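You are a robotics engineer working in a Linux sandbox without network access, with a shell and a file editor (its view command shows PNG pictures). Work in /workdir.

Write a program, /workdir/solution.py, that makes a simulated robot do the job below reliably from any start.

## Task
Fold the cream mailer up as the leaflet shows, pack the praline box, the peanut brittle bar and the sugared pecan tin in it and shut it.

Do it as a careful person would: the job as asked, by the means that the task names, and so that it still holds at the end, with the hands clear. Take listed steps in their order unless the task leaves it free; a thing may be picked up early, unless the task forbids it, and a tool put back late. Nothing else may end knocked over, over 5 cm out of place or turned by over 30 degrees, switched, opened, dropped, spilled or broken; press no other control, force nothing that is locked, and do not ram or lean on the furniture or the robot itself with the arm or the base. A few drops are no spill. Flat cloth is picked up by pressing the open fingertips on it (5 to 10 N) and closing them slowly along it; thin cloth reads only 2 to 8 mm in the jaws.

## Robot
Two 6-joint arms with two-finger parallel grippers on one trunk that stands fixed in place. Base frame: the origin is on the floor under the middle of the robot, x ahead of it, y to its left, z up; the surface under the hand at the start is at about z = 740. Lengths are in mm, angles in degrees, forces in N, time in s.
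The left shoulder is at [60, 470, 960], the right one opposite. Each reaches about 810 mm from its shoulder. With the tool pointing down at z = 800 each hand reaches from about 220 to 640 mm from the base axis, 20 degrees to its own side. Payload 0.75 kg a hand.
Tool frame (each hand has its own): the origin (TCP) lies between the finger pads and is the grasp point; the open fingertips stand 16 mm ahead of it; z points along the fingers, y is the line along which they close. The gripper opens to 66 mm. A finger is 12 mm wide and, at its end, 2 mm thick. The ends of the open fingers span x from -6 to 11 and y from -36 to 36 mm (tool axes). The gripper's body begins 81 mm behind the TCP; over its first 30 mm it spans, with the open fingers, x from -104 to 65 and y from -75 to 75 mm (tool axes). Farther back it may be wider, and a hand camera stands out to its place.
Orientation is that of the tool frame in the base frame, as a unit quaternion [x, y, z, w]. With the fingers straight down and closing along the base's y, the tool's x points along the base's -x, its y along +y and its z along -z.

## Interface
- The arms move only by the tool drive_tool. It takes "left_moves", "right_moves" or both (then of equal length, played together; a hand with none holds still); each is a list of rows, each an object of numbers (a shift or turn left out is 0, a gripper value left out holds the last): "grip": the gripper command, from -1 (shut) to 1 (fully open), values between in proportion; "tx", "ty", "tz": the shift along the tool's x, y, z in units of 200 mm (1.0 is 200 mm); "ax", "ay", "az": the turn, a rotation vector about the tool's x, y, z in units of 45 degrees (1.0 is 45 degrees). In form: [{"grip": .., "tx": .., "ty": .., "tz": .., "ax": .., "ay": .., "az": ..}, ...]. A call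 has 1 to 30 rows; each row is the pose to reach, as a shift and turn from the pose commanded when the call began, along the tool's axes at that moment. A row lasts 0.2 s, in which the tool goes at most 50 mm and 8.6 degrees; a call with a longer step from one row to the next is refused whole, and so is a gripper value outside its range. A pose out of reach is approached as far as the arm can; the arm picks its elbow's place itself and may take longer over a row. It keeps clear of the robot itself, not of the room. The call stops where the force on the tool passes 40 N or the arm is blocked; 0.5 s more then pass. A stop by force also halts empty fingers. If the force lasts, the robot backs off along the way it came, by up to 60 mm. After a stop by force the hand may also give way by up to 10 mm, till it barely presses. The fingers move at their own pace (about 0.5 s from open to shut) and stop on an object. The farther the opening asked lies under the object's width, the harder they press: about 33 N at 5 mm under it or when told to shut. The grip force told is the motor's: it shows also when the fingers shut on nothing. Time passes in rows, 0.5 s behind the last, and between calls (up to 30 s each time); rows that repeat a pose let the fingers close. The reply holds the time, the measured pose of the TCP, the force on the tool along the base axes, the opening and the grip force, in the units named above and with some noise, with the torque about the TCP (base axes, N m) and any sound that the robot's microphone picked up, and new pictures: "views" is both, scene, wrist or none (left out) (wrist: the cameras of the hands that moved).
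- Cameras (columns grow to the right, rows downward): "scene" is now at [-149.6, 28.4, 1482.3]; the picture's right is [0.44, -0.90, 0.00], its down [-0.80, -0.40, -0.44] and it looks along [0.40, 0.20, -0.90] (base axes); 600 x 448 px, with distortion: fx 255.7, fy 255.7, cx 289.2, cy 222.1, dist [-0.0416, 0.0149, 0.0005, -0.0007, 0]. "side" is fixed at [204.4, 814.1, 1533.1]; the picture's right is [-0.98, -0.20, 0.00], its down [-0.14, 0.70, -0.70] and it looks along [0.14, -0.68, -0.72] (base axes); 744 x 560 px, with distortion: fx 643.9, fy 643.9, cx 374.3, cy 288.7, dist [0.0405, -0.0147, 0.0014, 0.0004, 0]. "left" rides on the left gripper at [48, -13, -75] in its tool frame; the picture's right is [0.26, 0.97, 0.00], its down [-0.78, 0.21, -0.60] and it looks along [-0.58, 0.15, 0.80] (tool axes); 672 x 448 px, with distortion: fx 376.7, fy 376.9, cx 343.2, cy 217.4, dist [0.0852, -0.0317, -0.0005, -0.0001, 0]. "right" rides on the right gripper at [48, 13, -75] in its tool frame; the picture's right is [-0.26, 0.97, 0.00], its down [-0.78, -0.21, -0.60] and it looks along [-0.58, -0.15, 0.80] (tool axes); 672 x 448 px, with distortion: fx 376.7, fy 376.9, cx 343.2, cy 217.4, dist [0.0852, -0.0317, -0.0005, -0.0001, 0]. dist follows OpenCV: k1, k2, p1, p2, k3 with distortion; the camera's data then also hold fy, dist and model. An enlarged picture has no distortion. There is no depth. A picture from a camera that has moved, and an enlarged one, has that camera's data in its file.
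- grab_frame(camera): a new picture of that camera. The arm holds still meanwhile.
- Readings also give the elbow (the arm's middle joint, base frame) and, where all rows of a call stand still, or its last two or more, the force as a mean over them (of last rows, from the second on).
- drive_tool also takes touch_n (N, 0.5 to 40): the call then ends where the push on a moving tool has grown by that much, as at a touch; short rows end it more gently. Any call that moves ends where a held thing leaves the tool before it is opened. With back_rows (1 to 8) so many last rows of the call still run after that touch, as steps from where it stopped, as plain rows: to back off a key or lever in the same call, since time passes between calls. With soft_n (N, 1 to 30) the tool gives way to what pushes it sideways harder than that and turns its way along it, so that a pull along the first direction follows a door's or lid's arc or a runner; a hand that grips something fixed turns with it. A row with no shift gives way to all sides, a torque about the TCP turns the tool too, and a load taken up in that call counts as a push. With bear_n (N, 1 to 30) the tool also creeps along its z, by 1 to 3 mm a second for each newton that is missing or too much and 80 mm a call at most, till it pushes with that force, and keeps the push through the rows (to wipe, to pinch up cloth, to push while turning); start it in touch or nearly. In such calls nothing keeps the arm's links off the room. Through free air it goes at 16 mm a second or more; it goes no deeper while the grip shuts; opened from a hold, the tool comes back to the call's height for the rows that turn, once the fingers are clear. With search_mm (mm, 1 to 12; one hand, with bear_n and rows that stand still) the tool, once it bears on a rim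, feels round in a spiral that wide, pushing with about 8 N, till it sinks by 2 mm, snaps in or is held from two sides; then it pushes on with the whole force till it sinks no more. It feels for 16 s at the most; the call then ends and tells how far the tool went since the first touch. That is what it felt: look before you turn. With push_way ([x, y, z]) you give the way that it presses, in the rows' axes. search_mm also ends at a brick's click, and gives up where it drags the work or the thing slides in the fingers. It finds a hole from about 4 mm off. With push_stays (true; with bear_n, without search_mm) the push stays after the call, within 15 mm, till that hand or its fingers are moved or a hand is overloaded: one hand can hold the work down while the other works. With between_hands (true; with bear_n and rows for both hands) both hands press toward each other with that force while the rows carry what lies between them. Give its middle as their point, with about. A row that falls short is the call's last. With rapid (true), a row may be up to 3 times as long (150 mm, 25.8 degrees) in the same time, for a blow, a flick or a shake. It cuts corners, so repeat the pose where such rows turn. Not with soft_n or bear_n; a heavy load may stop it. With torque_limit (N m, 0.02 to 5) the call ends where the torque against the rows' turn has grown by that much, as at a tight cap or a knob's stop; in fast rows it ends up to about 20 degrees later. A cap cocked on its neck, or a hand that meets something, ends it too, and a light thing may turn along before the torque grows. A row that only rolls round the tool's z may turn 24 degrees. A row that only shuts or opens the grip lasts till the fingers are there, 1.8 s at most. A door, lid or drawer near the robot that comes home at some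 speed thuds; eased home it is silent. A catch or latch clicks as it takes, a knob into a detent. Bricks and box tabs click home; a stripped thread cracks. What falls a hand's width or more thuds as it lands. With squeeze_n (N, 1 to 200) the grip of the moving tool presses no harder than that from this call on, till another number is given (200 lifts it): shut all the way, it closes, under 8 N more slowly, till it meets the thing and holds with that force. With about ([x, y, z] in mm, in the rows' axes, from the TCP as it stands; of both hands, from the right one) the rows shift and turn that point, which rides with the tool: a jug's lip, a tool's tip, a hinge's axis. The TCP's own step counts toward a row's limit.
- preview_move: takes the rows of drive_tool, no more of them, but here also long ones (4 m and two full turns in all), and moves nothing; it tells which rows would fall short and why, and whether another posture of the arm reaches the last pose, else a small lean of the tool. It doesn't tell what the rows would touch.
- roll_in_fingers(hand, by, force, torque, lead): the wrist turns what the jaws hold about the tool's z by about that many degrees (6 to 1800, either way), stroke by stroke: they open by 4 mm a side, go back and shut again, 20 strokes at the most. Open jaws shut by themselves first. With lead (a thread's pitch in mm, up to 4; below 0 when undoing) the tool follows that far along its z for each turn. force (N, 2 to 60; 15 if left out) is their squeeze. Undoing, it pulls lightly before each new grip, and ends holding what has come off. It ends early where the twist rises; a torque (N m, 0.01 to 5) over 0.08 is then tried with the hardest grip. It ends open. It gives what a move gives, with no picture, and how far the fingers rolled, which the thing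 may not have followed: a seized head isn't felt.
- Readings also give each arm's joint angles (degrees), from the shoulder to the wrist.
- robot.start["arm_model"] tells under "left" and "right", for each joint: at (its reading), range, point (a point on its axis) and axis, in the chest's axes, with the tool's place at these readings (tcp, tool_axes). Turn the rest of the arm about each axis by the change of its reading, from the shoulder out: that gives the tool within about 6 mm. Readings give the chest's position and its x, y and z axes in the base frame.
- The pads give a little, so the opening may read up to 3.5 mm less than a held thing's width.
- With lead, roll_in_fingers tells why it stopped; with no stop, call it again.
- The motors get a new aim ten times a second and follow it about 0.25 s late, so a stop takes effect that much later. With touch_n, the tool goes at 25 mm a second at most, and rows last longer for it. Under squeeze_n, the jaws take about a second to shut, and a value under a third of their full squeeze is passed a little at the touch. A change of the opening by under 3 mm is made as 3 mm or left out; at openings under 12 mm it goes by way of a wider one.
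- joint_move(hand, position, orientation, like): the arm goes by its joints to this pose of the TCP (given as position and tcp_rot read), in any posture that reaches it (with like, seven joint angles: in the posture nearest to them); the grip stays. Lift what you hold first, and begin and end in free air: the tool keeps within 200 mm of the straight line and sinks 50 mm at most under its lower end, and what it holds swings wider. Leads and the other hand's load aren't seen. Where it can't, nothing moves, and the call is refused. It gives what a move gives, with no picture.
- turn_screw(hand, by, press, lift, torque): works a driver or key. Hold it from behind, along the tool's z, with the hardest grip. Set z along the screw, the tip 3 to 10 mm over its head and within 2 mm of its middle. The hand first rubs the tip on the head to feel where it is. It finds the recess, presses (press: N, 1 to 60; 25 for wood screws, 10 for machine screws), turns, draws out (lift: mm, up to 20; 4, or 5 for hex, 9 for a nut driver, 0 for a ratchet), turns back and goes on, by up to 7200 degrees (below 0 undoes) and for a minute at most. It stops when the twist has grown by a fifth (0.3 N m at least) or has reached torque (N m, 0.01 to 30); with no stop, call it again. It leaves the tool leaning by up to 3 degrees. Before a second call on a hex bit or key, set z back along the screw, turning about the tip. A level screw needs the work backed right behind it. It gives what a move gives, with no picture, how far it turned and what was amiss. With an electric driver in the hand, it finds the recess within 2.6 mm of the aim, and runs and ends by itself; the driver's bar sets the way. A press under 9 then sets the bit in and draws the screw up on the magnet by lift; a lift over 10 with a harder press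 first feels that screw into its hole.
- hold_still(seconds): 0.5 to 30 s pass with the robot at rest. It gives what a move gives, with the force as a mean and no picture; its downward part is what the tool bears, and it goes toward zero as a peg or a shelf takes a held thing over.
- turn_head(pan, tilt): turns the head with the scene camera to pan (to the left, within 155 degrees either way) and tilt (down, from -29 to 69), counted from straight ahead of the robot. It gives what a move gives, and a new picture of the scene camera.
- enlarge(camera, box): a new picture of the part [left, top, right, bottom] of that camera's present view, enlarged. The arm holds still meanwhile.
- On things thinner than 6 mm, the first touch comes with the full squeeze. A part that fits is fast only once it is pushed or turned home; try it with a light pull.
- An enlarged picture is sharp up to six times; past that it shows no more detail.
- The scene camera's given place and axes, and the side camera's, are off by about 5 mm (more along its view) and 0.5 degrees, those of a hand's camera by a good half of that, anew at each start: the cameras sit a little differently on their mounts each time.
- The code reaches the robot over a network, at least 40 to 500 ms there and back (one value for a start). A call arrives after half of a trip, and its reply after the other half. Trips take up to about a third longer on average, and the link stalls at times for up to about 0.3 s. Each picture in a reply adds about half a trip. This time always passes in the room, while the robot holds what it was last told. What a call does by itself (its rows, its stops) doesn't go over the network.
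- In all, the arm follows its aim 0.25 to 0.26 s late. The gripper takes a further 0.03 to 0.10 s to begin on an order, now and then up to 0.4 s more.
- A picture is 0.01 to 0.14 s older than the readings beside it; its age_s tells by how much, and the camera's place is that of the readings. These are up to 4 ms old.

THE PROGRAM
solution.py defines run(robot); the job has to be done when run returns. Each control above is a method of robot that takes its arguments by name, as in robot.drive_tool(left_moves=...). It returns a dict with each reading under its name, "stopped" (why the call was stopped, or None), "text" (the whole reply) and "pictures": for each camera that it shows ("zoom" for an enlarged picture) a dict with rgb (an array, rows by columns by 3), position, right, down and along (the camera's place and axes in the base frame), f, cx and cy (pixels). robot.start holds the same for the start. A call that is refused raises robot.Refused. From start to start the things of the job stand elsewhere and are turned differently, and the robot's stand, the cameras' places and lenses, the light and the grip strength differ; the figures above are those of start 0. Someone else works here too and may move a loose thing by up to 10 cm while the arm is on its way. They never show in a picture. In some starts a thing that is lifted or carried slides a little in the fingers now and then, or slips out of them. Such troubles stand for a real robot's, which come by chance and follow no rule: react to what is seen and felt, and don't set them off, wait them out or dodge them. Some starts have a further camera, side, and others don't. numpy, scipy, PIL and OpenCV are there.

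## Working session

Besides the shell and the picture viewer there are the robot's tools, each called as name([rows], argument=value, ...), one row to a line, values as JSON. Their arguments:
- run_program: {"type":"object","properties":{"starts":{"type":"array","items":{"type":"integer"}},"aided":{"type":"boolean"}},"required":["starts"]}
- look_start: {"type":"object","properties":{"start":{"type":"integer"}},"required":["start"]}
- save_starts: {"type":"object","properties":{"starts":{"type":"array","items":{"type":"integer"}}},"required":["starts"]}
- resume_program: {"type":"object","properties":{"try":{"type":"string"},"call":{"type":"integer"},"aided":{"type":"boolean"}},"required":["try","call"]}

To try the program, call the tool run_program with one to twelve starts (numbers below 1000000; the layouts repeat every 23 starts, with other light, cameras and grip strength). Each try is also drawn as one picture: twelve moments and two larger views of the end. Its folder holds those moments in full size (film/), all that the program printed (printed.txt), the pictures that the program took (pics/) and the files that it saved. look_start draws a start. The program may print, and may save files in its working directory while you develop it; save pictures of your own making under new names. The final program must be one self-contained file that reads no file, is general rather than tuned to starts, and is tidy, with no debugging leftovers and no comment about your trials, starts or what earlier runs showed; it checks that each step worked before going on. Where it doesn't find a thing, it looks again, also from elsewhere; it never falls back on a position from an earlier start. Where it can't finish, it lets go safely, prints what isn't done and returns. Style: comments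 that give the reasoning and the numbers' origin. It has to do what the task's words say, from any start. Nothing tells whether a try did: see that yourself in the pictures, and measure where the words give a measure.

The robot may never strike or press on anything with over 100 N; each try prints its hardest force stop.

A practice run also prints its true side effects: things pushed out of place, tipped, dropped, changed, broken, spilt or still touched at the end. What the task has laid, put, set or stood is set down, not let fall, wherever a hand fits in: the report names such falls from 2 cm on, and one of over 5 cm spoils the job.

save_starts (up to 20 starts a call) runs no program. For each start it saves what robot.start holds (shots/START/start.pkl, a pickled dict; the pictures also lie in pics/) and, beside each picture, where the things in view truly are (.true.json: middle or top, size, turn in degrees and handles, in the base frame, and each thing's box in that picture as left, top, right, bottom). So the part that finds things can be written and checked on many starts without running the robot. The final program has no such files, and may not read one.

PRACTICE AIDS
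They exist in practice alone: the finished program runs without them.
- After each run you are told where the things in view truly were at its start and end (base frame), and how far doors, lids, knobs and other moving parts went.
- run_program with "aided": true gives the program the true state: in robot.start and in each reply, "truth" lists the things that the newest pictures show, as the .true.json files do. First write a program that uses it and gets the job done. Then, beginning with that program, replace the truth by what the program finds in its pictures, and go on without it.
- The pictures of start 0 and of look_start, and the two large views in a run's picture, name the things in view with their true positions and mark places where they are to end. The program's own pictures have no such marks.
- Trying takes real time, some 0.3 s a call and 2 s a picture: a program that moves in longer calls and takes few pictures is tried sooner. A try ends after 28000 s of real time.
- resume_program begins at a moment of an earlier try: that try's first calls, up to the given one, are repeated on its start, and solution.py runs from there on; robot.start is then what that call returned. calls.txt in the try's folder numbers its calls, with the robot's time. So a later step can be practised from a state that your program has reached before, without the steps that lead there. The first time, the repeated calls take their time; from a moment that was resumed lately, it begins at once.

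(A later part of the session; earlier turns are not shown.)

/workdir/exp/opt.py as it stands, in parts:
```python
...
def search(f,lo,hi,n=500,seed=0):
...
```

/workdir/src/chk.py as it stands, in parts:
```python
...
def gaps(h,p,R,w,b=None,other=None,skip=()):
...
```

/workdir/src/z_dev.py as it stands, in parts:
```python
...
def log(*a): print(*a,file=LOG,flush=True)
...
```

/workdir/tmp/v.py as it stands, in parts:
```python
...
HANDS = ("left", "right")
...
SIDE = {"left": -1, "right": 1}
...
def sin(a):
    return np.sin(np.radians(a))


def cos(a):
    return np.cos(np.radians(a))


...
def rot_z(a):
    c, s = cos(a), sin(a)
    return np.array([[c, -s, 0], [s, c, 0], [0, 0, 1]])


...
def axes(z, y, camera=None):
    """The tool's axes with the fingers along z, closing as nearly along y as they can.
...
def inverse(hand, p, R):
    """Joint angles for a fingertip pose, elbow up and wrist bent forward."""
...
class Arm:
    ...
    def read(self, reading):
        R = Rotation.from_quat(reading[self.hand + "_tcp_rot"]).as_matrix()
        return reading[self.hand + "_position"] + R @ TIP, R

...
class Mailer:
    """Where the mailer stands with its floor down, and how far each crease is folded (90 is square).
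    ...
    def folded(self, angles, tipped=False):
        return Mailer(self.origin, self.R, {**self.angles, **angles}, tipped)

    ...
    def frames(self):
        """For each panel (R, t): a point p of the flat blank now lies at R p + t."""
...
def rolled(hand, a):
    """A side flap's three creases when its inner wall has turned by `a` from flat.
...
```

```bash
cd /workdir; cat dry.py; cat exp/sub.py; grep -n -A14 "crease the left wing" runs/072_start65/log.txt | cut -c1-260 | head -50
```

```text
"""kinematic dry run of the folding steps: reach, stand and hand-hand gaps for several work places"""
import sys,pickle,os,itertools; sys.path.insert(0,'/workdir/tmp'); os.chdir('/workdir/tmp')
exec(open('/workdir/tmp/v.py').read())
def short(n): return ''.join(w[0] for w in n.replace('wing','W').replace('top','T').replace('tuck','K').replace('lid','D').split())
exec(open('/workdir/src/chk.py').read())
np.set_printoptions(precision=0,suppress=True,linewidth=200)
class R0:
    start=pickle.load(open('/workdir/shots/4/start.pkl','rb')); Refused=KeyError
class Dry(Job):
    def where(s,h): return s.arm[h].aim
    def call(s,*a,**k): pass
    def look(s,e=None,v=None): s.broken|=set(e or {}); s.box=s.box.folded(e or {},s.box.tipped or e=={'back':40})
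    def begin(s):
        for h in HANDS: s.park(h)
    def place(s): pass
    def check_pinch(s,*a): pass
    def check_load(s): pass
    def inside(s,n): s.k=getattr(s,'k',0)+1; return [s.seat(),None,s.seat()+[30*(-1)**s.k,-20,0]][s.k%3]
    def load_slid(s): return False
    def feel_down(s,*hs,depths=None):
        for h in hs: s.move(h,Way(s.arm[h].aim[0]-(53-16*len(s.packed) if depths else 8)*Z))
    def take(s,name):
        c,yaw={'p':([400,-330,740],30),'e':([350,330,740],100),'u':([450,300,740],0)}['p' if 'pral' in name else 'e' if 'pean' in name else 'u']; c=np.array(c,float)
        h='left' if c[1]>0 else 'right'; p,R=s.grasp(h,name,c,yaw); s.jump(h,p+30*Z,R); s.carried=Load(h,name,R.T@(c-p),None,0)
    def note(s,k,v): s.w[k]=min(s.w.get(k,999),v)
    def jump(s,h,p,R,like=None):
        a=s.arm[h]; a.q=a.joints(np.array(p,float),R,like,True); a.sent=a.command(a.q,0*a.q,0*Z); s.note('jump',joint_room(a.q)+3); joint_room(a.q)<0 and print('jump',h,p,a.q); s.note('stand',s.stand_gap(*a.sent)-4)
    def move_both(s,ways,**k):
        for h,w in ways.items():
            a=s.arm[h]; rows=a.plan(w)
            for r in rows:
                s.note('room',joint_room(np.r_[r[0][:5],0])); s.note('stand',s.stand_gap(*r[4])-4); s.note('leaflet',s.leaflet_gap(HAND_BODY@r[4][1].T+r[4][0]))
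            if OTHERS and not s.parked(OTHER[h]):
                o=s.arm[OTHER[h]]; tree=cKDTree(np.vstack(list(hand_parts(o.width).values()))@o.aim[1].T+o.aim[0])
                names=[k for k,v in hand_parts(o.width).items() for _ in v]
                for r in rows[::3]:
                    for k,v in hand_parts(r[3]).items():
                        d,i=tree.query(v@r[4][1].T+r[4][0])
                        if d.min()-4<s.w.get('other',999): s.why=(k,names[i[d.argmin()]],s.box.local(r[4][0]))
                        s.note('other',d.min()-4)
            a.q,a.lead,a.push,a.width,a.sent=rows[-1]
    def hand_view(s,h): pass
    mount={"left":(np.c_[[.26,.97,0],[-.78,.21,-.6],[-.58,.15,.8]],np.array([44,-13,-90.]))}
    def attempt(s,what,step,arguments,done):
        s.w={}
        try: step(*arguments)
        except Trouble as t: print('   ',what,t); s.holder=(None,None); [s.park(h) for h in HANDS]; s.box=s.box.folded(GOOD[what]); return
        GOOD.setdefault(what,s.box.angles); bad={k:round(v) for k,v in s.w.items() if v<{'room':1.5,'jump':3,'stand':7,'other':12,'leaflet':0}[k]}
        if bad: print('   ',what,bad,s.why if 'other' in bad else '')
GOOD={}; OTHERS=len(sys.argv)<2
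import collections; GOOD=collections.defaultdict(dict)
for cx,cy,yaw,foot,z in eval(sys.argv[1]) if len(sys.argv)>1 else [(373,0,-90,627,0)]:
    print(cx,cy,yaw,z); g=Dry(R0); g.box=Mailer([cx,cy,740],rot_z(yaw)); g.table=np.array([[180,-700],[900,-700],[900,700],[180,700.]]); g.leaflet=np.array([[foot,-170],[900,-170],[900,170],[foot,170.]])
    g.mount=Dry.mount
    for h in HANDS: g.arm[h].zero=z*np.array([0,1,0,3,0,5.])
    for sts in g.stages():
        for st in sts: g.attempt(*st)
def sub(f,*pairs):
    f='/workdir/src/'+f; s=open(f).read()
    for a,b in pairs:
        if isinstance(a,tuple):
            i=s.index(a[0]); j=s.index(a[1],i) if a[1] else len(s); s=s[:i]+b+s[j:]
        else:
            assert a in s,a; s=s.replace(a,b)
    open(f,'w').write(s)
315:== #809 t1462 crease the left wing
316-  #813 SEE q0.98 [367.4  -6.5] -91.4  ERR [-0.5  0.5] 0.4  (0s)
317-  #818 feel_down R 92,-16,65 e-0,-1,2 w44 |
318-  #820 feel_down R 90,-15,65 e-2,-0,6 w44 |
319-  #822 hold_top R 91,-15,65 e1,0,-0 w44 |
320-  #823 SEE q0.99 [368.4  -6.1] -91.2  ERR [0.2 0.4] 0.6  (0s)
321-  #828 crease_wing L -101,42,106 e1,0,1 w2 |
322-  #828 crease_wing L -101,42,106 e1,0,1 w2 |
323-TROUBLE the left arm does not reach [399.  91. 844.], joints [ 49.  20. 113.  -9.   8.   3.]
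324-  #830 retreat L -100,42,107 e1,1,1 w14 |
325-  #832 leave L -231,37,141 e-0,-0,-1 w14 | D=5
326-  #835 retreat R 90,-20,65 e-1,-3,0 w56 | mailer[371 -5  1 -91  0] box[383 -4 11 89  0] bar[377 -5 27 89  0] tin[377 -4 43 -17  0]
327-  #839 SEE q0.98 [369.9  -4.7] -90.7 K53 rW102 ERR [-0.   0.5] 0.4  (2s)
328:== #839 t1514 crease the left wing
329-  #840 SEE q0.98 [369.4  -4.7] -90.7  ERR [-0.4  0.5] 0.4  (0s)
330-  #845 feel_down R 91,-16,65 e-1,-1,2 w44 |
331-  #847 hold_top R 91,-16,65 e0,0,-0 w44 |
332-  #848 SEE q0.99 [369.7  -4.9] -90.7  ERR [-0.3  0.1] 0.5  (0s)
333-  #853 crease_wing L -101,42,106 e1,2,1 w2 |
334-  #853 crease_wing L -101,42,106 e1,2,1 w2 |
335-TROUBLE the left arm does not reach [399.  93. 844.], joints [ 48.  20. 114.   9.   7. -20.]
336-  #855 retreat L -100,43,107 e1,1,1 w14 |
337-  #860 retreat R 90,-18,66 e-1,-2,0 w56 | mailer[373 -5  1 -90  0] bar[379 -5 27 90  0]
338-  #864 SEE q0.99 [371.5  -4.2] -89.7 K53 rW102 ERR [-0.2  0.8] 0.6  (2s)
339:== #864 t1557 crease the left wing
340-  #865 SEE q0.99 [371.3  -4.2] -89.7  ERR [-0.3  0.7] 0.5  (0s)
341-  #870 feel_down R 91,-15,65 e-1,-0,2 w44 |
342-  #872 hold_top R 91,-15,65 e0,0,-0 w44 |
343-  #873 SEE q0.99 [372.1  -4.5] -90.1  ERR [0.3 0.5] 0.1 K-5 (0s)
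344-  #878 crease_wing L -100,40,104 e2,1,-1 w2 |
345-  #878 crease_wing L -100,40,104 e2,1,-1 w2 |
346-TROUBLE the left arm does not reach [402.  95. 844.], joints [ 46.  20. 114.  28.   7. -44.]
347-  #880 retreat L -99,41,104 e1,1,-0 w14 |
348-  #885 retreat R 88,-18,66 e-3,-2,1 w56 | mailer[375 -3  1 -89  0] box[386 -2 11 91  0] bar[381 -3 27 91  0] tin[381 -2 43 -16  0]
349-  #889 SEE q0.99 [373.6  -2.3] -89.0 K53 rW103 ERR [-0.5  0.6] 0.4  (2s)
350:== #889 t1599 crease the left wing
351-END t1599 real 2223
```

```bash
cd /workdir; cat > exp/wingq.py <<'E'
import sys,pickle; exec(open('/workdir/tmp/v.py').read())
np.set_printoptions(precision=0,suppress=True,linewidth=200)
for hand in HANDS:
  s=SIDE[hand]; name=hand+' wing'
  for g in (35,45,50,55,60,65,70,75):
    out=[]
    for cx,cy,yaw in ((360,0,-90),(376,0,-90),(392,0,-90),(376,-15,-90),(376,15,-90),(376,0,-94),(376,0,-86)):
      for lid in (5,):
        box=Mailer([cx,cy,740],rot_z(yaw),{'back':90,'lid':lid,'tuck':55})
        z=-s*cos(g)*X-sin(g)*Y
        qs=[]
        for a in range(0,59,2):
            A,t=box.folded({name:a}).frames()[name]
            qs.append(inverse(hand,A@np.array([s*102,148,1.5])+t,A@axes(z,Z,-Y)))
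        qs=np.array(qs); out.append(f"{qs[:,4].min():3.0f}/{qs[:,3].min():4.0f},{qs[:,3].max():4.0f}")
    print(hand,g,' | '.join(out))
E
python exp/wingq.py; grep -h "CAL" runs/072*/log.txt; grep -h "crease_wing" runs/072_start58/log.txt | cut -c1-200
```

```text
left 35  27/-177, 178 |  26/-175, 179 |  25/-178, 175 |  25/-177, 177 |  28/-178, 176 |  26/-176, 178 |  26/-179, 175
left 45  10/-178, 169 |   9/-174, 172 |   8/-168, 177 |   7/-180, 164 |  10/-170, 178 |   9/-177, 169 |   9/-170, 176
left 50   1/-140, 132 |   0/ -99,  95 |   1/ -84,  71 |   1/ -82,  69 |   1/-166, 126 |   1/ -94,  80 |   0/-141,  86
left 55   8/ -60,  49 |   8/ -57,  47 |   9/ -54,  46 |  10/ -55,  45 |   7/ -60,  49 |   9/ -53,  47 |   8/ -59,  47
left 60  16/ -41,  36 |  17/ -38,  35 |  18/ -35,  34 |  18/ -37,  34 |  15/ -39,  36 |  17/ -33,  35 |  17/ -42,  34
left 65  24/ -28,  25 |  25/ -26,  25 |  26/ -24,  25 |  26/ -26,  24 |  24/ -26,  26 |  25/ -22,  26 |  25/ -30,  24
left 70  32/ -20,  17 |  33/ -18,  17 |  34/ -17,  17 |  34/ -18,  16 |  32/ -18,  18 |  33/ -15,  18 |  33/ -21,  15
left 75  40/ -14,  10 |  41/ -13,  10 |  42/ -12,  10 |  42/ -13,   9 |  40/ -13,  11 |  41/ -11,  11 |  41/ -15,   9
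right 35  27/-177, 178 |  26/-175, 179 |  25/-178, 175 |  28/-178, 176 |  25/-177, 177 |  26/-179, 175 |  26/-176, 178
right 45  10/-178, 169 |   9/-174, 172 |   8/-168, 177 |  10/-170, 178 |   7/-180, 164 |   9/-170, 176 |   9/-177, 169
right 50   1/-140, 132 |   0/ -99,  95 |   1/ -84,  71 |   1/-166, 126 |   1/ -82,  69 |   0/-141,  86 |   1/ -94,  80
right 55   8/ -60,  49 |   8/ -57,  47 |   9/ -54,  46 |   7/ -60,  49 |  10/ -55,  45 |   8/ -59,  47 |   9/ -53,  47
right 60  16/ -41,  36 |  17/ -38,  35 |  18/ -35,  34 |  15/ -39,  36 |  18/ -37,  34 |  17/ -42,  34 |  17/ -33,  35
right 65  24/ -28,  25 |  25/ -26,  25 |  26/ -24,  25 |  24/ -26,  26 |  26/ -26,  24 |  25/ -30,  24 |  25/ -22,  26
right 70  32/ -20,  17 |  33/ -18,  17 |  34/ -17,  17 |  32/ -18,  18 |  34/ -18,  16 |  33/ -21,  15 |  33/ -15,  18
right 75  40/ -14,  10 |  41/ -13,  10 |  42/ -12,  10 |  40/ -13,  11 |  42/ -13,   9 |  41/ -15,   9 |  41/ -11,  11
CAL [ 0.2  0.4 -0.1  0.  -0.   2.4] [-1.2  0.3 -0.1  2.8  1.2  0.9] [ 0.5 -0.4  0.5  2.2  3.2  4.4] (array([-1.9,  0.5]), np.float64(-0.3))
CAL [-0.2 -0.1 -0.1  1.1 -0.7 -0.2] [-0.1  0.2 -0.3  0.9 -1.   4.4] [ 0.3 -0.   0.  -3.9 -0.4 13.7] (array([3. , 0.7]), np.float64(0.2))
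CAL [ 0.1  0.5 -0.6  2.1  0.8 -3.3] [-0.1  0.6 -0.2 -1.8  3.4 -0.2] [-0.   0.4  0.4  0.7  9.3 12. ] (array([-5.9, -5.5]), np.float64(-0.6))
CAL [-0.7  0.4 -0.6  2.5  1.   1.7] [ 0.2  0.7 -0.9 -0.6  1.1  0.4] [ 0.1  0.3 -0.3 -5.1  1.5  7.1] (array([-0.8, -1.4]), np.float64(-0.0))
CAL [-0.   0.1  0.4 -1.3  0.1 -1.2] [-1.3 -0.1  0.1  5.  -0.7  3.8] [ 0.6 -0.4  0.1  8.6 -1.7  4.4] (array([1.2, 5.2]), np.float64(0.3))
CAL [ 0.9  0.3 -0.1 -2.1 -0.1 -5.3] [ 0.2  0.6 -1.  -0.2  1.  -0. ] [ 0.7  0.4  0.4 -3.2  7.  16.1] (array([-0.2,  0.3]), np.float64(-0.1))
CAL [ 1.   0.9 -0.7 -4.8  2.1 -0.3] [-0.8  0.5 -0.5  4.2 -0.5  0.1] [ 0.2 -0.2 -0.6 -2.5  6.9  1.2] (array([-0.3,  6.9]), np.float64(0.5))
CAL [-2.4  0.8 -1.4  6.7  2.1  0.7] [ 0.9  0.9 -0.9 -3.6  1.  -1.8] [ 0.2  0.1 -0.2  4.7  6.9 -1.7] (array([ 0.2, -3.8]), np.float64(0.2))
CAL [-1.3  0.1 -0.3  3.4  0.3 -1.1] [ 0.4  0.7 -0.7 -1.1  0.1  4.4] [ 0.8  0.2  0.3 -2.3  3.7  4.8] (array([2.6, 0.5]), np.float64(-0.1))
CAL [-0.1  0.6 -0.7  0.   1.1  2.1] [ 0.3  0.6 -0.8 -0.5  0.8  0.6] [-0.   0.5 -0.6 -2.   2.9  5.5] (array([-0.9,  0. ]), np.float64(-0.0))
CAL [ 1.1  0.4 -0.3 -4.3 -0.6  1.8] [-0.1  0.7 -0.9  2.1 -2.4 -0.7] [ -0.   -0.2  -0.1 -11.6  -7.9   9.1] (array([5.2, 6. ]), np.float64(0.3))
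CAL [-0.4 -0.1  0.   1.4 -0.5 -0.7] [-0.8  0.1 -0.3  2.6 -0.2  1.2] [ 0.   0.4 -0.4 -3.  -9.6  3.3] (array([ 1.8, -0.1]), np.float64(-0.1))
  #637 crease_wing R 103,43,104 e1,1,-1 w2 |
  #639 crease_wing R 92,24,105 e-0,-0,0 w2 | rW=58
  #641 crease_wing R 124,16,144 e0,0,-1 w24 | rW=27
  #676 crease_wing L -100,43,106 e2,-0,0 w2 |
  #678 crease_wing L -90,23,105 e3,-2,-0 w2 | lW=57
  #680 crease_wing L -123,16,145 e1,-1,-0 w24 | bar[382  3 27 -89  0] lW=26
```

```bash
cd /workdir; cat src/chk.py
```

```text
from scipy.spatial import cKDTree
def _box(x,y,z,n=5,m=9): return np.array([[a,b,c] for a in np.linspace(*x,n) for b in np.linspace(*y,m) for c in np.linspace(*z,n)],float)
_HP={}
def hand_parts(w):
    w=round(w)
    if w in _HP: return _HP[w]
    P={'rail':_box((-19,19),(-75,75),(-106,-79),4,16),'body':_box((-37,28),(-30,30),(-140,-90),4,5),'dummy':_box((-112,-37),(-22,22),(-140,-100),6,4),'wrist':_box((-26,28),(-28,28),(-225,-140),5,4),'cam':_box((38,65),(-25,25),(-97,-72),3,5)}
    P={k:v-TIP for k,v in P.items()}
    for s in (-1,1):
        f=lambda ds:np.array([[a*(5.5+.32*min(d,68)),s*(w/2+(1-c)*.1*d+c*(2+.42*min(d,68))),-d] for d in ds for a in np.linspace(-1,1,5) for c in (0,.5,1)])
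        P[f'f{s:+d}']=f(np.arange(24,95,4)); P[f't{s:+d}']=f(np.arange(0,24,3))
    _HP[w]=P; return P
_SDF={}
def _sdf(n):
    if n not in _SDF:
        im=np.zeros((1000,1000),'u1'); cv2.fillPoly(im,[np.round((PANELS[n][3]+500)*8).astype(int)],1,shift=3)
        _SDF[n]=cv2.distanceTransform(1-im,cv2.DIST_L2,5)-cv2.distanceTransform(im,cv2.DIST_L2,5)
    return _SDF[n]
def gaps(h,p,R,w,b=None,other=None,skip=()):
    out={}; F=b.frames() if b is not None else {}
    if other is not None: tree=cKDTree(np.vstack(list(hand_parts(other[2]).values()))@other[1].T+other[0])
    for k,v in hand_parts(w).items():
        P=v@R.T+p
        if k[0]!='t': out[k+'/table']=P[:,2].min()-740
        out[k+'/stand']=np.maximum(P[:,0]-180,P[:,2]-833).min()-8
        for n,(A,t) in F.items():
            if n in skip or (k[0],n) in skip: continue
            L=(P-t)@A; dz=np.maximum(abs(L[:,2]-1.5)-1.5,0); i=np.clip(np.round(L[:,:2]+500).astype(int),0,999); e=_sdf(n)[i[:,1],i[:,0]]
            d=np.hypot(np.maximum(e,0),dz); j=(e<0)&(dz<4)
            if j.any() and (L[e<0,2].max()>1.5>L[e<0,2].min()): d=np.r_[d,-min(-e[j].min(),L[e<0,2].max(),3-L[e<0,2].min())]
            out[k+'/'+short(n)]=d.min()
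        if other is not None: out[k+'/other']=tree.query(P)[0].min()-10
    out['room']=joint_room(inverse(h,p,R))
    return out
def near(h,p,R,w,b=None,other=None,lim=5,skip=()):
    return ', '.join(f'{k} {d:.0f}' for k,d in gaps(h,p,R,w,b,other,skip).items() if d<lim)
def draw(b,hands,name='/workdir/tmp/a.png',views=((20,35),(-90,0),(0,0),(0,90))):
    ims=[]
    for az,el in views:
        V=np.array([[1,0,0],[0,-sin(el),-cos(el)],[0,cos(el),-sin(el)]])@rot_z(az)@rot_z(90); c=b.at(0,20,70)
        pr=lambda P:np.round((P-c)@V.T[:,:2]*1.0+[260,210]).astype(int)
        im=np.full((400,520,3),255,'u1')
        for n,(A,t) in b.frames().items(): cv2.polylines(im,[pr(np.c_[PANELS[n][3],np.full(len(PANELS[n][3]),1.5)]@A.T+t)],True,(0,120,200),1)
        for (p,R,w),col in zip(hands,((200,0,0),(0,150,0))):
            for v in hand_parts(w).values(): cv2.polylines(im,[cv2.convexHull(pr(v@R.T+p))],True,col,1)
        ims.append(im)
    cv2.imwrite(name,np.vstack([np.hstack(ims[:2]),np.hstack(ims[2:])]))
```

```bash
cd /workdir; cat > exp/wingq.py <<'E'
import sys,pickle; exec(open('/workdir/tmp/v.py').read())
def short(n): return ''.join(w[0] for w in n.replace('wing','W').replace('top','T').replace('tuck','K').replace('lid','D').split())
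exec(open('/workdir/src/chk.py').read())
np.set_printoptions(precision=0,suppress=True,linewidth=200)
hand='left'; s=SIDE[hand]; name=hand+' wing'
for g in (55,58,60,62,65):
    for tuck in (45,58):
        box=Mailer([376,0,740],rot_z(-90),{'back':90,'lid':5,'tuck':tuck,'front':89,**rolled('left',270),**rolled('right',270),**{f'{h} {w} ear':90 for h in HANDS for w in('front','back')},'right wing':102})
        z=-s*cos(g)*X-sin(g)*Y; w={}
        for a,off,wd in [(0,50,40),(0,25,40),(0,0,40)]+[(a,0,2) for a in range(0,59,6)]+[(34,0,24),(32,25,24),(30,50,24)]:
            b=box.folded({name:a}); A,t=b.frames()[name]
            for k,d in gaps(hand,A@(np.array([s*102,148,1.5])-off*z)+t,A@axes(z,Z,-Y),wd,b,skip=(name,)).items():
                if d<w.get(k,(14,))[0]: w[k]=(round(d),a,off)
        print(g,tuck,w)
E
python exp/wingq.py
```

```text
55 45 {'room': (1, 42, 0)}
55 58 {'room': (1, 42, 0), 'f-1/K': (7, 54, 0)}
58 45 {'room': (6, 42, 0), 'f-1/K': (12, 54, 0), 't-1/D': (14, 54, 0)}
58 58 {'room': (6, 42, 0), 'f-1/K': (5, 54, 0), 't-1/D': (14, 54, 0)}
60 45 {'room': (9, 42, 0), 'f-1/K': (9, 54, 0), 't-1/D': (14, 54, 0)}
60 58 {'room': (9, 42, 0), 'f-1/K': (2, 54, 0), 't-1/D': (14, 54, 0)}
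62 45 {'room': (12, 36, 0), 'f-1/K': (7, 54, 0), 't-1/D': (14, 54, 0)}
62 58 {'room': (12, 36, 0), 'f-1/K': (1, 54, 0), 't-1/D': (14, 54, 0)}
65 45 {'f-1/K': (4, 54, 0), 't-1/D': (14, 54, 0), 't+1/D': (14, 54, 0)}
65 58 {'f-1/K': (-3, 54, 0), 't-1/D': (14, 54, 0), 't+1/D': (14, 54, 0)}
```

```bash
cd /workdir; for s in 65 60 52; do echo "#### $s"; awk '/^== /{p=($0~/lock the/)} p' runs/072_start$s/log.txt | grep -v "feel_down\|hold_wall\|slide_home\|release" | cut -c1-190; done
```

```text
#### 65
== #348 t702 lock the right side
  #355 roll_side R 85,-18,26 e-6,-0,6 w16 | ri=23 rT=89 rfe=89 ro=84 rbe=87 ri=88 ro=89 rT=81
  #357 wipe_down R 90,-18,28 e4,-0,2 w9 | ri=110 rT=70 rbe=89
  #359 wipe_down R 90,-19,25 e1,-1,-2 w9 | ri=103 rT=78
  #361 wipe_down R 90,-19,25 e1,-1,-3 w9 | ri=100 rT=80
  #363 wipe_down R 90,-19,25 e1,-1,-3 w9 |
  #365 wipe_down R 91,-19,24 e1,-1,-3 w9 | ri=97 rT=83
  #367 wipe_down R 91,-20,24 e1,-1,-4 w9 | ri=94 rT=86
  #369 wipe_down R 90,-20,24 e1,-1,-4 w9 | ri=92 rT=88
  #371 wipe_down R 90,-20,24 e-0,-0,0 w9 |
  #373 wipe_down R 93,-19,23 e2,0,-0 w30 |
  #375 press_ridge R 93,-20,77 e0,-1,-1 w30 |
  #377 press_ridge R 90,-21,75 e1,-1,-0 w0 |
  #383 press R 90,-20,66 e0,-0,0 w0 |
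  #387 press_ridge R 88,-19,76 e0,-0,1 w0 |
  #391 press R 88,-19,66 e1,0,-0 w0 |
  #395 press_ridge R 91,-20,75 e-0,-1,0 w0 |
  #401 press R 93,-21,65 e1,0,-0 w0 |
  #407 SEE q0.98 [375.1  -1.6] -90.6 ro90 rT98 ri81 rbe81 ERR [-1.1  0.7] 0.0 rT+9 ri-9 rbe-8 (2s)
== #407 t792 lock the right side
  #412 roll_side R 88,-18,30 e0,0,-0 w36 |
  #414 wipe_down R 89,-19,29 e1,-1,-1 w8 | mailer[377 -3  2 -91  0]
  #416 wipe_down R 89,-18,28 e0,1,-1 w9 |
  #418 wipe_down R 89,-19,28 e0,0,-1 w9 |
  #420 wipe_down R 90,-19,27 e0,0,-2 w9 | ri=90 rT=90
  #422 wipe_down R 90,-20,24 e1,-1,-5 w9 |
  #424 wipe_down R 92,-22,18 e3,-3,-10 w10 | mailer[376 -5  4 -92  3]
  #426 wipe_down R 95,-23,15 e6,-4,-14 w14 |
  #430 wipe_down R 93,-21,14 e-2,2,-1 w10 | STOP stopped in row 5 (right hand): the held thing left the tool; mailer[374 -7  4 -92  4]
  #432 wipe_down R 94,-20,14 e-1,4,-1 w30 | mailer[371 -7  1 -92  0]
  #434 press_ridge R 94,-20,76 e1,-1,-2 w30 |
  #436 press_ridge R 92,-21,73 e1,-1,-2 w0 |
  #440 press R 93,-20,66 e1,0,-0 w0 |
  #442 lift_off R 93,-21,71 e1,-0,-3 w0 |
  #444 press_ridge R 89,-21,72 e0,-2,-3 w0 |
  #450 press R 89,-21,65 e1,0,-0 w0 | rT=95 ri=85
  #454 press_ridge R 94,-20,72 e1,-0,-3 w0 |
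  #460 press R 94,-19,65 e1,0,-0 w0 |
  #466 SEE q0.98 [368.4  -6.6] -92.1 ro90 rT100 ri79 ERR [-0.7  0.6] 0.1 rT+6 ri-6 rbe-8 (2s)
== #517 t982 lock the left side
  #524 roll_side L -85,-18,27 e6,-0,6 w16 | lT=87 li=12 lfe=89 lo=89 lbe=89 li=90 lT=79
  #526 wipe_down L -89,-19,28 e-4,-1,1 w9 | mailer[372 -10  2 -92  0] li=110 lT=70
  #528 wipe_down L -89,-20,26 e-0,-0,-2 w9 | li=104 lT=77
  #530 wipe_down L -89,-20,26 e-0,-1,-2 w9 | li=101 lT=80
  #532 wipe_down L -90,-20,25 e-1,-1,-3 w9 |
  #534 wipe_down L -90,-21,23 e-1,-2,-5 w9 | li=98 lT=82
  #536 wipe_down L -92,-23,19 e-3,-4,-9 w10 | mailer[370 -8  4 -91  3]
  #538 wipe_down L -95,-24,16 e-6,-4,-12 w16 |
  #542 wipe_down L -93,-21,15 e1,3,-2 w10 | STOP stopped in row 7 (left hand): the held thing left the tool;  mailer[368 -6  3 -91  2]
  #544 wipe_down L -97,-21,14 e-3,3,-3 w30 | mailer[366 -5  2 -91  1]
  #546 press_ridge L -97,-21,77 e0,0,-1 w30 |
  #548 press_ridge L -96,-23,72 e-1,-2,-3 w0 |
  #552 press L -94,-22,66 e-1,-0,-0 w0 |
  #556 press_ridge L -93,-22,73 e-0,-1,-2 w0 |
  #560 press L -94,-23,66 e-1,-0,0 w0 |
  #564 press_ridge L -97,-22,74 e-1,-1,-1 w0 |
  #570 press L -97,-23,65 e-1,-0,-0 w0 |
  #576 SEE q0.99 [363.9  -5.9] -91.2 lo90 lT97 li81 ERR [-1.   0.1] 0.1 lT+7 li-16 lbe-9 (2s)
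== #576 t1072 lock the left side
  #581 roll_side L -88,-20,30 e0,-2,0 w36 |
  #583 wipe_down L -88,-19,30 e-0,1,-0 w8 |
  #585 wipe_down L -88,-19,29 e0,0,-1 w9 |
  #587 wipe_down L -88,-19,28 e0,-0,-2 w9 | li=95 lT=85
  #589 wipe_down L -88,-19,25 e-0,0,-5 w9 |
  #591 wipe_down L -89,-19,21 e-1,-0,-9 w9 |
  #593 wipe_down L -95,-25,8 e-7,-6,-22 w10 | mailer[358  2  3 -89  1]
  #595 wipe_down L -95,-23,6 e0,2,-2 w9 |
  #597 wipe_down L -97,-22,6 e-2,3,-2 w30 | mailer[355  1  2 -88  0]
  #599 press_ridge L -96,-21,79 e2,0,1 w30 | mailer[364 -5  2 -91  0]
  #601 press_ridge L -95,-22,75 e-1,-0,0 w0 |
  #609 press L -105,-28,48 e-9,-7,-10 w0 |
  #613 press_ridge L -91,-22,77 e1,-0,2 w0 |
  #619 press L -92,-23,65 e-1,0,-0 w0 |
  #623 press_ridge L -97,-23,74 e-1,-1,-1 w0 |
  #633 press L -118,-37,24 e-21,-17,-31 w0 |
  #639 SEE q0.99 [364.6  -6.9] -91.5 lo90 lT97 li81 ERR [-1.1  0.2] 0.2 lT+12 li-13 lbe-9 (2s)
#### 60
#### 52
== #384 t559 lock the right side
  #393 roll_side R 91,-17,25 e0,1,4 w11 | rT=90 ri=11 rfe=89 ro=90 rbe=89 STOP stopped in row 9 (right hand): the held thing left the tool; ri=109 rT=70
  #395 wipe_down R 92,-18,25 e1,-1,1 w8 | mailer[374  0  2 -90  0]
  #397 wipe_down R 93,-19,24 e1,-0,-1 w9 | ri=105 rT=75
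  #399 wipe_down R 93,-19,23 e1,-1,-2 w9 | heard: click ri=100 rT=80
  #401 wipe_down R 93,-20,23 e0,-0,0 w9 |
  #403 wipe_down R 93,-19,24 e0,0,0 w30 |
  #405 leave R 231,-23,108 e1,-1,-2 w30 | mailer[372 -1  2 -90  0]
  #407 SEE q0.95 [370.2  -1.7] -90.0 ro90 rT96 ri83 ERR [-1.   0.7] 0.0 rT+16 ri-16 rbe-7 (2s)
== #458 t678 lock the left side
  #465 roll_side L -87,-18,28 e4,0,7 w11 | lT=92 li=11 lfe=89 lo=89 lbe=89 li=108 lT=69
  #467 wipe_down L -90,-19,29 e-3,-1,1 w8 | mailer[375 -1  2 -90  0] li=105 lT=75
  #469 wipe_down L -91,-20,26 e-1,-2,-2 w9 | li=100 lT=80
  #471 wipe_down L -91,-20,26 e-1,-2,-2 w9 |
  #473 wipe_down L -91,-21,25 e-1,-2,-4 w9 |
  #475 wipe_down L -92,-22,22 e-2,-3,-7 w9 | mailer[374  0  3 -89  2]
  #477 wipe_down L -93,-23,18 e-3,-4,-11 w10 | mailer[373  2  4 -88  3]
  #479 wipe_down L -94,-23,17 e-4,-5,-12 w11 |
  #481 wipe_down L -93,-20,14 e1,3,-3 w10 |
  #483 wipe_down L -96,-19,13 e-2,5,-3 w30 | li=98
  #485 press_ridge L -95,-19,79 e1,-1,1 w30 | mailer[372  2  2 -88  1]
  #487 press_ridge L -93,-20,74 e-0,-1,-1 w0 |
  #491 press L -94,-19,66 e-1,-0,-0 w0 |
  #495 press_ridge L -91,-16,76 e0,2,1 w0 |
  #499 press L -92,-17,66 e-0,-0,-0 w0 |
  #503 press_ridge L -95,-18,74 e-0,0,-1 w0 |
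  #509 press L -95,-19,65 e-1,0,0 w0 |
  #515 SEE q0.94 [369.7   0.9] -88.2 lo90 lT92 li86 ERR [-1.5  0.6] 0.2 lT+12 li-12 lfe-5 lbe-7 (2s)
== #515 t744 lock the left side
  #520 roll_side L -89,-18,30 e-1,-0,0 w36 |
  #522 wipe_down L -88,-19,29 e1,-1,-1 w8 |
  #524 wipe_down L -89,-18,27 e-0,1,-2 w9 |
  #526 wipe_down L -88,-18,26 e-0,1,-4 w9 |
  #528 wipe_down L -89,-18,22 e-0,1,-7 w9 |
  #530 wipe_down L -89,-18,19 e-1,1,-10 w9 |
  #532 wipe_down L -90,-19,17 e-2,0,-12 w10 | lT=82
  #534 wipe_down L -90,-18,16 e1,1,-1 w10 |
  #536 wipe_down L -93,-16,15 e-3,3,-2 w30 | mailer[370  3  3 -88  1]
  #538 press_ridge L -92,-15,79 e1,1,1 w30 |
  #540 press_ridge L -91,-17,74 e-1,-1,-1 w0 |
  #544 press L -90,-16,66 e-0,-0,-0 w0 |
  #548 press_ridge L -88,-14,75 e0,1,0 w0 |
  #552 press L -88,-15,66 e-1,-0,-0 w0 |
  #556 press_ridge L -91,-16,74 e-0,-0,-1 w0 |
  #562 press L -92,-16,65 e-1,0,0 w0 |
  #568 SEE q0.92 [368.1   1.7] -88.0 lo91 lT93 li95 ERR [-1.3  0.4] 0.2 lT+13 lfe-4 lbe-8 (2s)awk: fatal: cannot open file `runs/072_start60/log.txt' for reading: No such file or directory
```

```bash
cd /workdir; ls -d runs/072*; cat > exp/locks.py <<'E'
import sys,glob,re
for f in sorted(glob.glob(f'/workdir/runs/{sys.argv[1]}*/log.txt')):
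    on=False; out=''
    for l in open(f):
        if l.startswith('=='):
            if out: print(out); out=''
            on='lock the' in l
            if on: out=f.split('/')[-2][4:]+' '+l.split()[-2][0]+':'
        elif on and re.search('wipe_down|roll_side|press ',l):
            k=l.split()[1][0]; T=re.findall(r'[lr]T=(\d+)',l); e=re.search(r' e(\S+),(\S+),(\S+) w(\d+)',l); z=re.search(r' [LR] \S+,\S+,(\S+) e',l)
            out+=f" {k}{e[3] if k!='p' else z[1]}"+(f'/T{T[-1]}' if T else '')+('*' if 'click' in l else '')
    if out: print(out)
E
python exp/locks.py 072; python exp/locks.py 071 | cut -c1-200
```

```text
runs/072_start47
runs/072_start50
runs/072_start51
runs/072_start52
runs/072_start53
runs/072_start56
runs/072_start57
runs/072_start58
runs/072_start63
runs/072_start65
runs/072_start84
runs/072_start85
start47 r: r7/T70 w2 w-3/T78 w-3/T80* w0 w0
start47 l: r3/T80* w0 w-1 w0 w-0
start50 r: r5/T78 w0 w-0/T82* w-0 w0
start50 l: r5/T80 w-0/T74 w-1/T80 w-2* w-0 w-0
start51 r: r5/T73 w2/T69 w-3/T71 w-3/T74 w-3 w-5/T81* w1 w-0
start51 l: r6/T70 w0/T76 w-2/T80 w-2* w0 w0
start52 r: r4/T70 w1 w-1/T75 w-2/T80* w0 w0
start52 l: r7/T69 w1/T75 w-2/T80 w-2 w-4 w-7 w-11 w-12 w-3 w-3 p66 p66 p65
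start52 l: r0 w-1 w-2 w-4 w-7 w-10 w-12/T82 w-1 w-2 p66 p66 p65
start53 r: r7/T81 w0/T70 w-1 w-1/T75 w-2/T77 w-3/T82* w-0 w-0
start53 l: r6/T76 w-0 w-1/T81* w0 w0
start56 r: r6/T76 w1/T74 w-2/T76 w-3/T81* w0 w0
start56 l: r6/T77 w1/T70 w-2 w-2 w-3/T79 w-5* w-0 w-1
start57 r: r5/T79 w0 w-0/T81* w-0 w-0
start57 l: r5/T78 w0 w-1/T80* w1 w0
start58 r: r5/T70 w2 w-2/T74 w-3/T80* w0 w0
start58 l: r5/T71 w0 w-1/T75 w-1 w-2/T80 w-2* w0/T82 w-0
start63 r: r5/T70 w0 w-1/T76 w-2/T80* w-0 w0
start63 l: r6/T81 w1/T71 w-2/T80* w-0 w-0
start65 r: r6/T81 w2/T70 w-2/T78 w-3/T80 w-3 w-3/T83 w-4/T86 w-4/T88 w0 w-0 p66 p66 p65
start65 r: r-0 w-1 w-1 w-1 w-2/T90 w-5 w-10 w-14 w-1 w-1 p66 p65/T95 p65
start65 l: r6/T79 w1/T70 w-2/T77 w-2/T80 w-3 w-5/T82 w-9 w-12 w-2 w-3 p66 p66 p65
start65 l: r0 w-0 w-1 w-2/T85 w-5 w-9 w-22 w-2 w-2 p48 p65 p24
start84 r: r7/T79 w2/T69 w-2/T79 w-3* w-1 w-1
start84 l: r5/T70 w1/T77 w-3/T80 w-3* w-0 w-0
start85 r: r6/T85 w0/T70 w-2/T81* w-0 w-0
start85 l: r6/T86 w-0/T71 w-1/T81* w-0 w-0
start46 r: r5/T79 w0/T69 w-0/T73 w-1/T80* w-0 w-0
start46 l: r7/T72 w1 w-2/T76 w-2/T80 w-3* w0 w0
start48 r: r6/T78 w1/T70 w-2/T77 w-3/T81* w0 w-0
start48 l: r6/T80 w1/T71 w-2/T78 w-3/T81* w0 w-1
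start49 r: r6/T85 w1/T70 w-2/T80* w-0 w0
start49 l: r6/T82 w1/T71 w-2/T81* w0 w0
start55 r: r5/T71 w1 w-1 w-2 w-2/T75 w-2/T77 w-3 w-3/T80* w1 w1
start55 l: r6/T75 w1/T70 w-1/T74 w-2/T77 w-2/T80 w-2* w0/T82 w0
start59 r: r5/T82 w1/T70 w-1/T78 w-2/T81* w-0 w-0
start59 l: r7/T71 w1 w-2/T80 w-3* w-0 w-0
start60 r: r6/T70 w0/T77 w-2/T80 w-2 w-3 w-4/T83 w-6 w-7 w-1 w-1 p66 p66 p66
start60 r: r1 w-0 w-1/T86 w-1 w-2 w-4 w-6/T89 w-7 w-2 w-1 p72 p67 p66
start60 l: r7/T87 w1/T70 w-1/T76 w-1/T81* w-0 w-0
start64 r: r7/T71 w2 w-2 w-3/T76 w-3/T80* w0 w-1
start64 l: r7/T75 w0/T78 w-2/T81* w0 w0
start66 r: r5/T73 w1/T70 w-2/T73 w-2/T78 w-2 w-3/T82* w-0 w-0
start66 l: r6/T75 w1/T70 w-1 w-2/T74 w-2 w-2/T81* w-1 w-0
start67 r: r7/T72 w1/T76 w-2/T79 w-2* w0 w0
start67 l: r6/T86 w1/T70 w-1/T76 w-2/T81* w-0 w-0
start68 r: r5/T78 w1/T69 w-1/T76 w-1 w-2/T79 w-2/T81* w0 w0
start68 l: r6/T73 w2/T70 w-3/T72 w-3/T79 w-3* w0 w-0
```

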